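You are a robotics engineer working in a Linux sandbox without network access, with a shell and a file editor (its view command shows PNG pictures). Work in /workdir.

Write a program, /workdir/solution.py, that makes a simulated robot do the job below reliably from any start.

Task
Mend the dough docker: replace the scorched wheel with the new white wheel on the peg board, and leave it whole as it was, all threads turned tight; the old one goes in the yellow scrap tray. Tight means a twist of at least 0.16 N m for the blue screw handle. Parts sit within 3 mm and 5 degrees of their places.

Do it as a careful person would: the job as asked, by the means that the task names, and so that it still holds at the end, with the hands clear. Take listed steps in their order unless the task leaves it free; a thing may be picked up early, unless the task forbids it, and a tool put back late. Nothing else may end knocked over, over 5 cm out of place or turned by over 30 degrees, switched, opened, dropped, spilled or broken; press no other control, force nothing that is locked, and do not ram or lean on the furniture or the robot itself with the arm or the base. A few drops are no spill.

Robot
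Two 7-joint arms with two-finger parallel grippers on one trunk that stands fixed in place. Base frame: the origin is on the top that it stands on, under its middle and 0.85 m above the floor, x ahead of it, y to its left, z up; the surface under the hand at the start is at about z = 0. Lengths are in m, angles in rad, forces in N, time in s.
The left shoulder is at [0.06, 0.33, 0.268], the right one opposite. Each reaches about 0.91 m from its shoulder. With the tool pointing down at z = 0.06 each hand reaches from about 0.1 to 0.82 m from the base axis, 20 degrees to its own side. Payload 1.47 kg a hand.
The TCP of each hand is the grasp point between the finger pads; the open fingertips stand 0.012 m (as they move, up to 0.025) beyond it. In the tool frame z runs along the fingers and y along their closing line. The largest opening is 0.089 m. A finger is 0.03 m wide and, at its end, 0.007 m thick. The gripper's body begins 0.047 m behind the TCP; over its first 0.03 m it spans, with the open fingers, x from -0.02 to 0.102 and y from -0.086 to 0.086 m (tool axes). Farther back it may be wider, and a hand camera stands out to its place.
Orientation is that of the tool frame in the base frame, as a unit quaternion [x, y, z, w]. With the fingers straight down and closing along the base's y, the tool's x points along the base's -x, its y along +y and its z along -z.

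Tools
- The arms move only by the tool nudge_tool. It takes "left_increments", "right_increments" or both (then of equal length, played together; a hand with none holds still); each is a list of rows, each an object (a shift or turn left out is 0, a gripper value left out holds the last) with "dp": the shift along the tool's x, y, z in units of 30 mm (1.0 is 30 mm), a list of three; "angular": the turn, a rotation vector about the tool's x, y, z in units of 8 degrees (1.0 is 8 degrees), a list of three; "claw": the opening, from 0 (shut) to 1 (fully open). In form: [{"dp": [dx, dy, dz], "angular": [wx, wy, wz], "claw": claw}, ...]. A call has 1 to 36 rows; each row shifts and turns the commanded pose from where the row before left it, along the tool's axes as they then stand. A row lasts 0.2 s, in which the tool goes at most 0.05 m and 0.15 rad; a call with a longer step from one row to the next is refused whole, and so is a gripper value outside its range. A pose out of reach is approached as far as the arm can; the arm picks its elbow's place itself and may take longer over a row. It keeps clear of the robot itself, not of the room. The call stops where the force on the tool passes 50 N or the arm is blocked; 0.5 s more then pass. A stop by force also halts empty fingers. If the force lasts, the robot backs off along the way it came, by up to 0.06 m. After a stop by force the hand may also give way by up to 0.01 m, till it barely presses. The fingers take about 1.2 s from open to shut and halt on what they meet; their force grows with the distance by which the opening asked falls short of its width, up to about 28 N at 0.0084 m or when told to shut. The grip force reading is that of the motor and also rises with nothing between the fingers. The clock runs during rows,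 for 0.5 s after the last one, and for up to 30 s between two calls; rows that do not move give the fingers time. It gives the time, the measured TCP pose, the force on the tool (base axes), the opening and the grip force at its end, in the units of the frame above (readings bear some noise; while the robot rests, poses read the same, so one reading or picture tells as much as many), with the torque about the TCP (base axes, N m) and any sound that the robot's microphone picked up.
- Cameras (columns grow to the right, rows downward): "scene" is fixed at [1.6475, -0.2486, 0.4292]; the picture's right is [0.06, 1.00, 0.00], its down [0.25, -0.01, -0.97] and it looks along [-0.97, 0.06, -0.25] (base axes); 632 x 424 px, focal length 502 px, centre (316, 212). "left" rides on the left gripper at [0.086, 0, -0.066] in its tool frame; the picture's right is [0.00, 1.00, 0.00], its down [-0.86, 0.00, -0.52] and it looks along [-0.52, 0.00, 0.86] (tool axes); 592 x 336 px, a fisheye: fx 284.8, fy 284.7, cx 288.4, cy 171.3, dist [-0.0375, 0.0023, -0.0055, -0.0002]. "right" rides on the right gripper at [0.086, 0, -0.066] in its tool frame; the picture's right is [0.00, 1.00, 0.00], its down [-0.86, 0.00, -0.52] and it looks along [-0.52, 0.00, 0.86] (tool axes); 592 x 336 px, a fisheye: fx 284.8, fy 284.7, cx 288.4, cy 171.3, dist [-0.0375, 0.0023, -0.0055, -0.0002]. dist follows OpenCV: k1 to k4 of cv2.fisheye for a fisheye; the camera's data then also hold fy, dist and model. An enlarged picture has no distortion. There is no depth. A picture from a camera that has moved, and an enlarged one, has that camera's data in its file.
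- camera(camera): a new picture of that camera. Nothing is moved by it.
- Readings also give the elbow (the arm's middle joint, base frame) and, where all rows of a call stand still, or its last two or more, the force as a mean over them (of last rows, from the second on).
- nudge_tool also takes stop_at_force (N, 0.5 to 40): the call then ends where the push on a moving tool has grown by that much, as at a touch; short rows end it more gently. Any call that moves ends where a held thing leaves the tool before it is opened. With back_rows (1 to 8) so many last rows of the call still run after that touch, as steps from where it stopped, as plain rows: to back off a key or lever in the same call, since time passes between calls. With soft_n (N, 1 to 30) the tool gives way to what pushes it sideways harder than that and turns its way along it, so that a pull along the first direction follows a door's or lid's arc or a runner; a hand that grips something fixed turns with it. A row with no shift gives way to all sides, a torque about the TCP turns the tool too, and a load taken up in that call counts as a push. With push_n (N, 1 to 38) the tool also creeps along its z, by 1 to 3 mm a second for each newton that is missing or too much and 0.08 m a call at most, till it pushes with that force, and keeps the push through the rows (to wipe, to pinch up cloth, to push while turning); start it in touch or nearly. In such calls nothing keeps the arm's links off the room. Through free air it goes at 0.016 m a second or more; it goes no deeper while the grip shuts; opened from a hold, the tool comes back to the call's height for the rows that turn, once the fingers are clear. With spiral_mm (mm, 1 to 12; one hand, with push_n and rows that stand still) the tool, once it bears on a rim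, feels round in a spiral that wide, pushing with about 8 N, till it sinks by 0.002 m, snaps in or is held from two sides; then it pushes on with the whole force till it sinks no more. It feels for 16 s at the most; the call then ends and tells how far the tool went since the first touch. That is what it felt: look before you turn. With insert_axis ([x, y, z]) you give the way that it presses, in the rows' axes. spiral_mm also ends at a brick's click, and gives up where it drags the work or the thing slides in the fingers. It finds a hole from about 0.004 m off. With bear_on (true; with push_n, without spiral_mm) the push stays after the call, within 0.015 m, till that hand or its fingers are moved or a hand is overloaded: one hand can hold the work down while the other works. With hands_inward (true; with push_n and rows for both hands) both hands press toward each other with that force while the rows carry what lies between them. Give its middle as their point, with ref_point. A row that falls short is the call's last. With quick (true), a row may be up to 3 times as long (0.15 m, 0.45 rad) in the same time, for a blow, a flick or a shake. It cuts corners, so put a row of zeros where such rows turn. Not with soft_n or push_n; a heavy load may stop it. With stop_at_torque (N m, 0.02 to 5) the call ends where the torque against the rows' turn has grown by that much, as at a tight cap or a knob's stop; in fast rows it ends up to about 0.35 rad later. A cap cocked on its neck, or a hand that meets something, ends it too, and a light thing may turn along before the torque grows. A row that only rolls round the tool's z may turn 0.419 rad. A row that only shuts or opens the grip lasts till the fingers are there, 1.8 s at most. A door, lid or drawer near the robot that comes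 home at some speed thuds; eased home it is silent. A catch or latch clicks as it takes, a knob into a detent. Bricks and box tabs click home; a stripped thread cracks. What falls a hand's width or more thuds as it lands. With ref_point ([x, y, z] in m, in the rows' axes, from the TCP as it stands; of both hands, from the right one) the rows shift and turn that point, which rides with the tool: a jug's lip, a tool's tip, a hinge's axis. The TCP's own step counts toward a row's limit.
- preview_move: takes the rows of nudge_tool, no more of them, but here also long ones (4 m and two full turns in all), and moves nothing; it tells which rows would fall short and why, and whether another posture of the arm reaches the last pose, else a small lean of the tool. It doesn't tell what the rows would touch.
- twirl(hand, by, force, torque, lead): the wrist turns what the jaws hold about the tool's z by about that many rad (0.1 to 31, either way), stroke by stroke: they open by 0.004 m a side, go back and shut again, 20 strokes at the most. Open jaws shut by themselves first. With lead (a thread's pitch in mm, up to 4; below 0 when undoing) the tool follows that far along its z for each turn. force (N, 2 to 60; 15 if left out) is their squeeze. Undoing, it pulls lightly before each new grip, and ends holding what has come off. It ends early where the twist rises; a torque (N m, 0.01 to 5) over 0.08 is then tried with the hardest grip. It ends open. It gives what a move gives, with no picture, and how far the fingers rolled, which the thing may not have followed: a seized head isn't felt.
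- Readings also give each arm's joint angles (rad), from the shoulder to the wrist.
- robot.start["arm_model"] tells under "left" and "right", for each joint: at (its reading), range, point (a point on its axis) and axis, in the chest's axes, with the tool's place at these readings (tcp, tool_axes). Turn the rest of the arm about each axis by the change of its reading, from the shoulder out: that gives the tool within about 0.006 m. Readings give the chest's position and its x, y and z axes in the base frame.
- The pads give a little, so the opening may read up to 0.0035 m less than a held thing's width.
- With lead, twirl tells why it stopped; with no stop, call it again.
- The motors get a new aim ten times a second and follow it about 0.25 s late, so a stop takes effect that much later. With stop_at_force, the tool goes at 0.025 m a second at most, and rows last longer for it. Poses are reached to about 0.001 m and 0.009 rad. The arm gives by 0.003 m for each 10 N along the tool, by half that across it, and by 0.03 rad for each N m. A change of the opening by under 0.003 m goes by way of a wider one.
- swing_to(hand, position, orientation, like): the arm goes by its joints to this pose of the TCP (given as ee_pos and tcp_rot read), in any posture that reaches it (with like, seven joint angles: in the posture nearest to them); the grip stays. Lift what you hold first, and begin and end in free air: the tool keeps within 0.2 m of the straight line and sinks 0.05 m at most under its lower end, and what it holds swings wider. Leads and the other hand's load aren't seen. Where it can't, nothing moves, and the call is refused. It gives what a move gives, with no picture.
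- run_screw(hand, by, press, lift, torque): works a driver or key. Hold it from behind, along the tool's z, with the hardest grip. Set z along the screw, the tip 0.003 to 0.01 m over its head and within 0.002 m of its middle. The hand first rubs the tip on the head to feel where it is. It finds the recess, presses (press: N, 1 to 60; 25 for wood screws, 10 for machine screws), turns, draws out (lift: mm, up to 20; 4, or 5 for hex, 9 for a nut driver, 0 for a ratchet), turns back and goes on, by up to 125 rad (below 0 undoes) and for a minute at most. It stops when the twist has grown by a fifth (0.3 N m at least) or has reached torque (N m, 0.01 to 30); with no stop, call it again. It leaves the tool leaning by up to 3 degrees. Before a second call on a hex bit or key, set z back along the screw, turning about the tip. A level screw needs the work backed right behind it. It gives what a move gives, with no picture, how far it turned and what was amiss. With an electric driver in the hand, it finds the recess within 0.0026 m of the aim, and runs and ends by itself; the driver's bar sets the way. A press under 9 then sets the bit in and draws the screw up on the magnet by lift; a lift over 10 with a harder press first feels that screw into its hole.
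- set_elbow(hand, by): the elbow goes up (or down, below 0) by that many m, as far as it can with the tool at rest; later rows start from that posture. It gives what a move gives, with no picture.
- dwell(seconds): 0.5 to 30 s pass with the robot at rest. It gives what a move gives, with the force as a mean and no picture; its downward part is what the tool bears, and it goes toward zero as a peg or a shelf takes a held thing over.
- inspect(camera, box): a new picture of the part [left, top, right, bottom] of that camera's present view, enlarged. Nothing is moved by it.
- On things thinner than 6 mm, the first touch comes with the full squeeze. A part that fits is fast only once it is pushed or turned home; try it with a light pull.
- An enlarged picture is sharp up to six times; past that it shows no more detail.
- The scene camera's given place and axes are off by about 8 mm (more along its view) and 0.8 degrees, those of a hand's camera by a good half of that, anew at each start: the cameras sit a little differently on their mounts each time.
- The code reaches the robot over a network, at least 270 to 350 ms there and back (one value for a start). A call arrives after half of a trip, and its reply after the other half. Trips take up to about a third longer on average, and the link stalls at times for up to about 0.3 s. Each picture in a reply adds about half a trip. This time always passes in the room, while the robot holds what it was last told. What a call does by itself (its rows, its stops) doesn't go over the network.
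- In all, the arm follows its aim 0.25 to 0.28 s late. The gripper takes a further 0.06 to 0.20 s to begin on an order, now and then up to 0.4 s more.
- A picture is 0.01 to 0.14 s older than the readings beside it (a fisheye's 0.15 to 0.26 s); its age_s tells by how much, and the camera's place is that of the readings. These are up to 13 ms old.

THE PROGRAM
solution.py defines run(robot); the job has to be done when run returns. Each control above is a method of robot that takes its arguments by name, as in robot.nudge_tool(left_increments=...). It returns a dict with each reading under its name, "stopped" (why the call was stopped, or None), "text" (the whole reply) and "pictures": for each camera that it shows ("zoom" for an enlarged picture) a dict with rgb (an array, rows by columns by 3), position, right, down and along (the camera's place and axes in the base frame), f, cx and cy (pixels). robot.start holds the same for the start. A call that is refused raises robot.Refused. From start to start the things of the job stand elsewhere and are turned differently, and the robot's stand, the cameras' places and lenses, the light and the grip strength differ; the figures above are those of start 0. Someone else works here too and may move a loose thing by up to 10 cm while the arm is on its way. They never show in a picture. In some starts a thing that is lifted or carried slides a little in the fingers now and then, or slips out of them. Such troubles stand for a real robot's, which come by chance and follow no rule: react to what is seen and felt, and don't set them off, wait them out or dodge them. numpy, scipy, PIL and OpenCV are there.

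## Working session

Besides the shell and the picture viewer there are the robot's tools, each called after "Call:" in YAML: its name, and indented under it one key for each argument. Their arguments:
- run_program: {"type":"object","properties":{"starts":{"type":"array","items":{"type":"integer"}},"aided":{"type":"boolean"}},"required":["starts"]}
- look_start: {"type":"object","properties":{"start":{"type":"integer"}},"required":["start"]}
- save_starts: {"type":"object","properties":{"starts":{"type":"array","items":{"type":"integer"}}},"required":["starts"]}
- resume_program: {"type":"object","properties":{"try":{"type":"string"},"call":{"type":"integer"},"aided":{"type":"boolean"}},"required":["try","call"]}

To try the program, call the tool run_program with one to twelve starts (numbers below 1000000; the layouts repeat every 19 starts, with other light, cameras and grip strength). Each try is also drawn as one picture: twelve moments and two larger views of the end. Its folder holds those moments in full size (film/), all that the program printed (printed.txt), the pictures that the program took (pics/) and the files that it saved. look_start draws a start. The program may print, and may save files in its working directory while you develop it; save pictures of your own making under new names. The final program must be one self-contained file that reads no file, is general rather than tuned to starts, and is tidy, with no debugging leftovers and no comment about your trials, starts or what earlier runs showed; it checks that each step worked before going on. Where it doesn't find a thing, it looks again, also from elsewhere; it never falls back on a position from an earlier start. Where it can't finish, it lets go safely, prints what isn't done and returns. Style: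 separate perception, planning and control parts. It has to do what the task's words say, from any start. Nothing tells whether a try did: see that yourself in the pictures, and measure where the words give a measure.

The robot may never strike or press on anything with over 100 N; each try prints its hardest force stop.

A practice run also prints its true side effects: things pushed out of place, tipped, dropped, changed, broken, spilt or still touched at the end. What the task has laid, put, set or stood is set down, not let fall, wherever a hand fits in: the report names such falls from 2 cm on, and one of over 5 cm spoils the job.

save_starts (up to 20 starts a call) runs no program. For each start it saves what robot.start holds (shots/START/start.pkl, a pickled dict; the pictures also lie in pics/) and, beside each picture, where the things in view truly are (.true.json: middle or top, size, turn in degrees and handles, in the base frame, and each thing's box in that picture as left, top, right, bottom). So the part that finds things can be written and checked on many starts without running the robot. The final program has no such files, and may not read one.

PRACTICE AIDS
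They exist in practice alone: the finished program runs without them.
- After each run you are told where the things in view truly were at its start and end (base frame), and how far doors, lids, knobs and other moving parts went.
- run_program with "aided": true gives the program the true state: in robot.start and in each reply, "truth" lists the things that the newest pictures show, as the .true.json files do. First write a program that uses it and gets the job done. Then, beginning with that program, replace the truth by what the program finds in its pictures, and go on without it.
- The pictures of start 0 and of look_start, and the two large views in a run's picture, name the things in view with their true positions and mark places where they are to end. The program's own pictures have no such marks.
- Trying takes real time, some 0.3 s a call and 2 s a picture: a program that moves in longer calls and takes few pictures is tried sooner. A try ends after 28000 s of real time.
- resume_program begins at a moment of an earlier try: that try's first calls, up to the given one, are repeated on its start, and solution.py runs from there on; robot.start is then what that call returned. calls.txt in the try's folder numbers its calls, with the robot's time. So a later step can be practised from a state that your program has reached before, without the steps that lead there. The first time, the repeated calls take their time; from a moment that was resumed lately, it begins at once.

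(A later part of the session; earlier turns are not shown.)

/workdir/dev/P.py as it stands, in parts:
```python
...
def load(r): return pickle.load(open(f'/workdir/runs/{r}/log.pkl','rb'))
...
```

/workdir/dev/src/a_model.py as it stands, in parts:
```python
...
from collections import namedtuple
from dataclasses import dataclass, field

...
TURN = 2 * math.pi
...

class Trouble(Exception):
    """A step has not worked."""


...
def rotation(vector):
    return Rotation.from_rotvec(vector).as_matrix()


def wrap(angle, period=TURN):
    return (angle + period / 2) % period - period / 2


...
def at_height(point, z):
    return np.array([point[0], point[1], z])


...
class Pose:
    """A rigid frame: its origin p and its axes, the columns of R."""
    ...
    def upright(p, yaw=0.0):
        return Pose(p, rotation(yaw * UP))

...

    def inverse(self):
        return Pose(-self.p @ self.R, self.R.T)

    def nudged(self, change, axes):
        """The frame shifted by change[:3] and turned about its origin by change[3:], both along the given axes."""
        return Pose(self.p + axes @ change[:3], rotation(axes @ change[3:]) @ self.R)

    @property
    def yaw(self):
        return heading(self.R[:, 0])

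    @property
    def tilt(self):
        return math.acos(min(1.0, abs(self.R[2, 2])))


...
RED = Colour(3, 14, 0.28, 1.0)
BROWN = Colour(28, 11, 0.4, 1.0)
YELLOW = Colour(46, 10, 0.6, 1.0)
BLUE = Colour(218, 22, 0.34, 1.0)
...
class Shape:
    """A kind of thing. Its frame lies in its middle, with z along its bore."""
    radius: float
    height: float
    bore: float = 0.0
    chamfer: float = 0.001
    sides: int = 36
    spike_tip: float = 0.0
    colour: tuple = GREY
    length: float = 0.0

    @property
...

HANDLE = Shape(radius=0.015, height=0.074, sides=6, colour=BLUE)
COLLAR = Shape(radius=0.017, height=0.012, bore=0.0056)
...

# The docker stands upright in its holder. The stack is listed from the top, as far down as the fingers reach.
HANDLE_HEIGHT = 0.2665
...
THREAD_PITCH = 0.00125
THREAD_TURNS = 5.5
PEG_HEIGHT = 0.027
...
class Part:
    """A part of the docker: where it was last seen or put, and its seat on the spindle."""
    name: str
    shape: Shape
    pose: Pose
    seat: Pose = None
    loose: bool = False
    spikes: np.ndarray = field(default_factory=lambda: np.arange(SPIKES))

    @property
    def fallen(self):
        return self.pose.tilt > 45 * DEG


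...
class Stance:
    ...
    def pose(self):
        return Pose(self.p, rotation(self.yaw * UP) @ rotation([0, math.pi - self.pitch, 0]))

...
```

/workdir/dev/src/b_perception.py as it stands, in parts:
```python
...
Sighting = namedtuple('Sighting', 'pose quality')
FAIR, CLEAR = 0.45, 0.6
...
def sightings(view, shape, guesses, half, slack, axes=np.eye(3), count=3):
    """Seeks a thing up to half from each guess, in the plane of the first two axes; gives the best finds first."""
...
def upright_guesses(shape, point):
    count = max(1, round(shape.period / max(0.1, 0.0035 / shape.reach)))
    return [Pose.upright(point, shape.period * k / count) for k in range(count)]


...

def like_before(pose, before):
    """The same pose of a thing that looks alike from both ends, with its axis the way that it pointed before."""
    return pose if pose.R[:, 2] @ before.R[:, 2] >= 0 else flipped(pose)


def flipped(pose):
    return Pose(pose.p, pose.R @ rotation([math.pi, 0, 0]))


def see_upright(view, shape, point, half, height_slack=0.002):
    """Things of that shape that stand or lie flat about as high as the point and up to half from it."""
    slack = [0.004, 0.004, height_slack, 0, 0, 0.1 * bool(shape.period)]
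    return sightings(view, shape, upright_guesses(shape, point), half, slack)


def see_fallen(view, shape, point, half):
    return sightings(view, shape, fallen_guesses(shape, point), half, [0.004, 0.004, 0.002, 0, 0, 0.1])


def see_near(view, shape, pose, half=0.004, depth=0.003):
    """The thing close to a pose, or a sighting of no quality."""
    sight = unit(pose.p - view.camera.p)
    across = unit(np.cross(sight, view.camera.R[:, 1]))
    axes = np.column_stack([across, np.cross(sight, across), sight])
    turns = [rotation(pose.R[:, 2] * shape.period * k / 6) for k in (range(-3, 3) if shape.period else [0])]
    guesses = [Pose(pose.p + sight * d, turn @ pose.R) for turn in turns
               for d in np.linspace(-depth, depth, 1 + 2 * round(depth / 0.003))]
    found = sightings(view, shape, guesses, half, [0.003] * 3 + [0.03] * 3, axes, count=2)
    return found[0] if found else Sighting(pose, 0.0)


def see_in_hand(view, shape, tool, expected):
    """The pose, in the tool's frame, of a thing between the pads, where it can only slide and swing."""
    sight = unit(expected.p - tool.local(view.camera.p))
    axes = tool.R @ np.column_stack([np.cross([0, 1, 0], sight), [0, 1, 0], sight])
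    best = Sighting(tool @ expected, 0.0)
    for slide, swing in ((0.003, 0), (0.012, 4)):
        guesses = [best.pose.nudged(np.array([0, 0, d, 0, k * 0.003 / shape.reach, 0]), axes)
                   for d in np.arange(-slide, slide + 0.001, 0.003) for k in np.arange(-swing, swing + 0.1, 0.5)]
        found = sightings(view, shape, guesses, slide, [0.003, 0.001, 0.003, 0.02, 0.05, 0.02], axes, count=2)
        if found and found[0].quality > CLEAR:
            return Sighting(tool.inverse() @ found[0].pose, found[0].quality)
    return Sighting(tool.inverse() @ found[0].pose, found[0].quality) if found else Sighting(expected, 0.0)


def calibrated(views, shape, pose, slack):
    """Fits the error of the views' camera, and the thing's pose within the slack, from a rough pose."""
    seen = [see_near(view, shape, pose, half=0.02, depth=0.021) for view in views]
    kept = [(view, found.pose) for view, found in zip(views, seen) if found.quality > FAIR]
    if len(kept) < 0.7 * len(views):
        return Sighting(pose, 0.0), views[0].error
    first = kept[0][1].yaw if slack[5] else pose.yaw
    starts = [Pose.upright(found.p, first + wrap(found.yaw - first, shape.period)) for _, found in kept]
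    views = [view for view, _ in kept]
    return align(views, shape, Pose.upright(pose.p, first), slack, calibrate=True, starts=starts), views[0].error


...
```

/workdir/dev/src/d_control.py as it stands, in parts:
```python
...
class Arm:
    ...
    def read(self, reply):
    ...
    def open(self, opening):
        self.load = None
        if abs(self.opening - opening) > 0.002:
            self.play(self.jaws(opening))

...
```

```bash
cd /workdir; python3 - <<'E'
import pickle,numpy as np
L=pickle.load(open('runs/008_start1/log.pkl','rb'))
for e in L[:6]: p=e['pic']; print(e['tag'],np.round(e['R'].T@p['along'],3),round(p['cx']),round(p['cy']))
E
cd dev/src
python3 - <<'E'
import re
def sub(f,a,b,n=1):
    s=open(f).read(); assert s.count(a)>=1,(f,a); open(f,'w').write(s.replace(a,b) if n==0 else s.replace(a,b,n))
A='a_model.py'
sub(A,'''class Trouble(Exception):
    """A step has not worked."""
''','''class Failure(Exception):
    """The job cannot go on."""


class Trouble(Exception):
    """A step has not worked, but may on another try."""
''')
sub(A,'''    """A kind of thing. Its frame lies in its middle, with z along its bore."""
    radius''','''    """A kind of thing. Its frame lies in its middle, with z along its bore."""
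    name: str
    radius''')
s=open(A).read()
i=s.index('HANDLE = Shape'); j=s.index('# The docker stands')
s=s[:i]+'''HANDLE = Shape('handle', radius=0.015, height=0.074, sides=6, colour=BLUE)
COLLAR = Shape('collar', radius=0.017, height=0.012, bore=0.0056)
SPACER = Shape('spacer', radius=0.013, height=0.012, bore=0.0056, colour=RED)
WHEEL = Shape('white wheel', radius=0.020, height=0.0138, bore=0.0056, chamfer=0.0013, spike_tip=0.028)
SCORCHED = replace(WHEEL, name='scorched wheel', colour=BROWN)
TRAY = Shape('scrap tray', radius=0.05, length=0.12, height=0.025, colour=YELLOW)

'''+s[j:]
s=s.replace('import dataclass, field','import dataclass, field, replace').replace('THREAD_TURNS = 5.5','THREAD_TURNS = 6')
s=s.replace('''    name: str
    shape: Shape
    pose: Pose''','''    shape: Shape
    pose: Pose''').replace('''    @property
    def fallen(self):''','''    @property
    def name(self):
        return self.shape.name

    @property
    def fallen(self):''')
open(A,'w').write(s)

B='b_perception.py'
sub(B,'''def see_near(view''','''def see_on_spindle(view, shape, axis, low, high):
    """The thing on the upright axis, between two heights."""
    guesses = [guess for z in np.arange(low, high + 0.001, 0.002) for guess in upright_guesses(shape, at_height(axis, z))]
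    found = sightings(view, shape, guesses, 0.002, [0.001, 0.001, 0.002, 0, 0, 0.1 * bool(shape.period)])
    return best_of(found, guesses[0])


def see_again(view, part, half, axis):
    """A part close to where it was, in that one of its like poses which is nearest to the old one."""
    shape, old = part.shape, part.pose
    if part.fallen:
        new, quality = best_of(see_fallen(view, shape, old.p, half), old)
        return Sighting(new if new.R[:, 2] @ old.R[:, 2] >= 0 else flipped(new), quality)
    if part.loose:
        new, quality = best_of(see_upright(view, shape, old.p, half, 0.0007), old)
    else:
        new, quality = see_on_spindle(view, shape, axis, old.p[2] - 0.002, old.p[2] + 0.002)
    return Sighting(Pose.upright(new.p, old.yaw + wrap(new.yaw - old.yaw, shape.period or TURN)), quality)


def see_dropped(view, shape, point, half):
    """Things of that shape that lie or stand in any way on the table, or on a peg; the best finds first."""
    heights = [shape.height / 2] + [PEG_HEIGHT] * (shape is WHEEL)
    found = see_fallen(view, shape, point, half)
    for height in heights:
        found += see_upright(view, shape, at_height(point, height), half)
    return sorted(found, key=lambda sighting: -sighting.quality)


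def see_near(view''')
sub(B,'''def like_before(pose, before):
    """The same pose of a thing that looks alike from both ends, with its axis the way that it pointed before."""
    return pose if pose.R[:, 2] @ before.R[:, 2] >= 0 else flipped(pose)


def flipped(pose):
    return Pose(pose.p, pose.R @ rotation([math.pi, 0, 0]))
''','''def flipped(pose):
    return Pose(pose.p, pose.R @ rotation([math.pi, 0, 0]))


def best_of(found, otherwise):
    return found[0] if found else Sighting(otherwise, 0.0)
''')
sub(B,'''    found = sightings(view, shape, guesses, half, [0.003] * 3 + [0.03] * 3, axes, count=2)
    return found[0] if found else Sighting(pose, 0.0)
''','''    return best_of(sightings(view, shape, guesses, half, [0.003] * 3 + [0.03] * 3, axes, count=2), pose)
''')
s=open(B).read()
i=s.index("    best = Sighting(tool @ expected, 0.0)"); j=s.index("def calibrated")
s=s[:i]+'''    pose, best = tool @ expected, Sighting(tool @ expected, 0.0)
    for slide, swing in ((0.003, 0), (0.012, 4)):
        guesses = [pose.nudged(np.array([0, 0, d, 0, k * 0.003 / shape.reach, 0]), axes)
                   for d in np.arange(-slide, slide + 0.001, 0.003) for k in np.arange(-swing, swing + 0.1, 0.5)]
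        found = sightings(view, shape, guesses, slide, [0.003, 0.001, 0.003, 0.02, 0.05, 0.02], axes, count=2)
        best = max([best] + found, key=lambda sighting: sighting.quality)
        if best.quality > CLEAR:
            break
    return Sighting(tool.inverse() @ best.pose, best.quality)


'''+s[j:]
s=s.replace("wrap(found.yaw - first, shape.period))","wrap(found.yaw - first, shape.period or TURN))")
open(B,'w').write(s)
E
```

```text
hand_handle [-0.517  0.001  0.856] 287 118
table_handle_full [-0.518  0.001  0.855] 288 171
table_handle [-0.518  0.001  0.855] 301 422
stack_collar [-0.517  0.001  0.856] 289 246
gripped_collar [-0.517 -0.     0.856] 290 78
hand_collar [-0.517 -0.     0.856] 278 74
```

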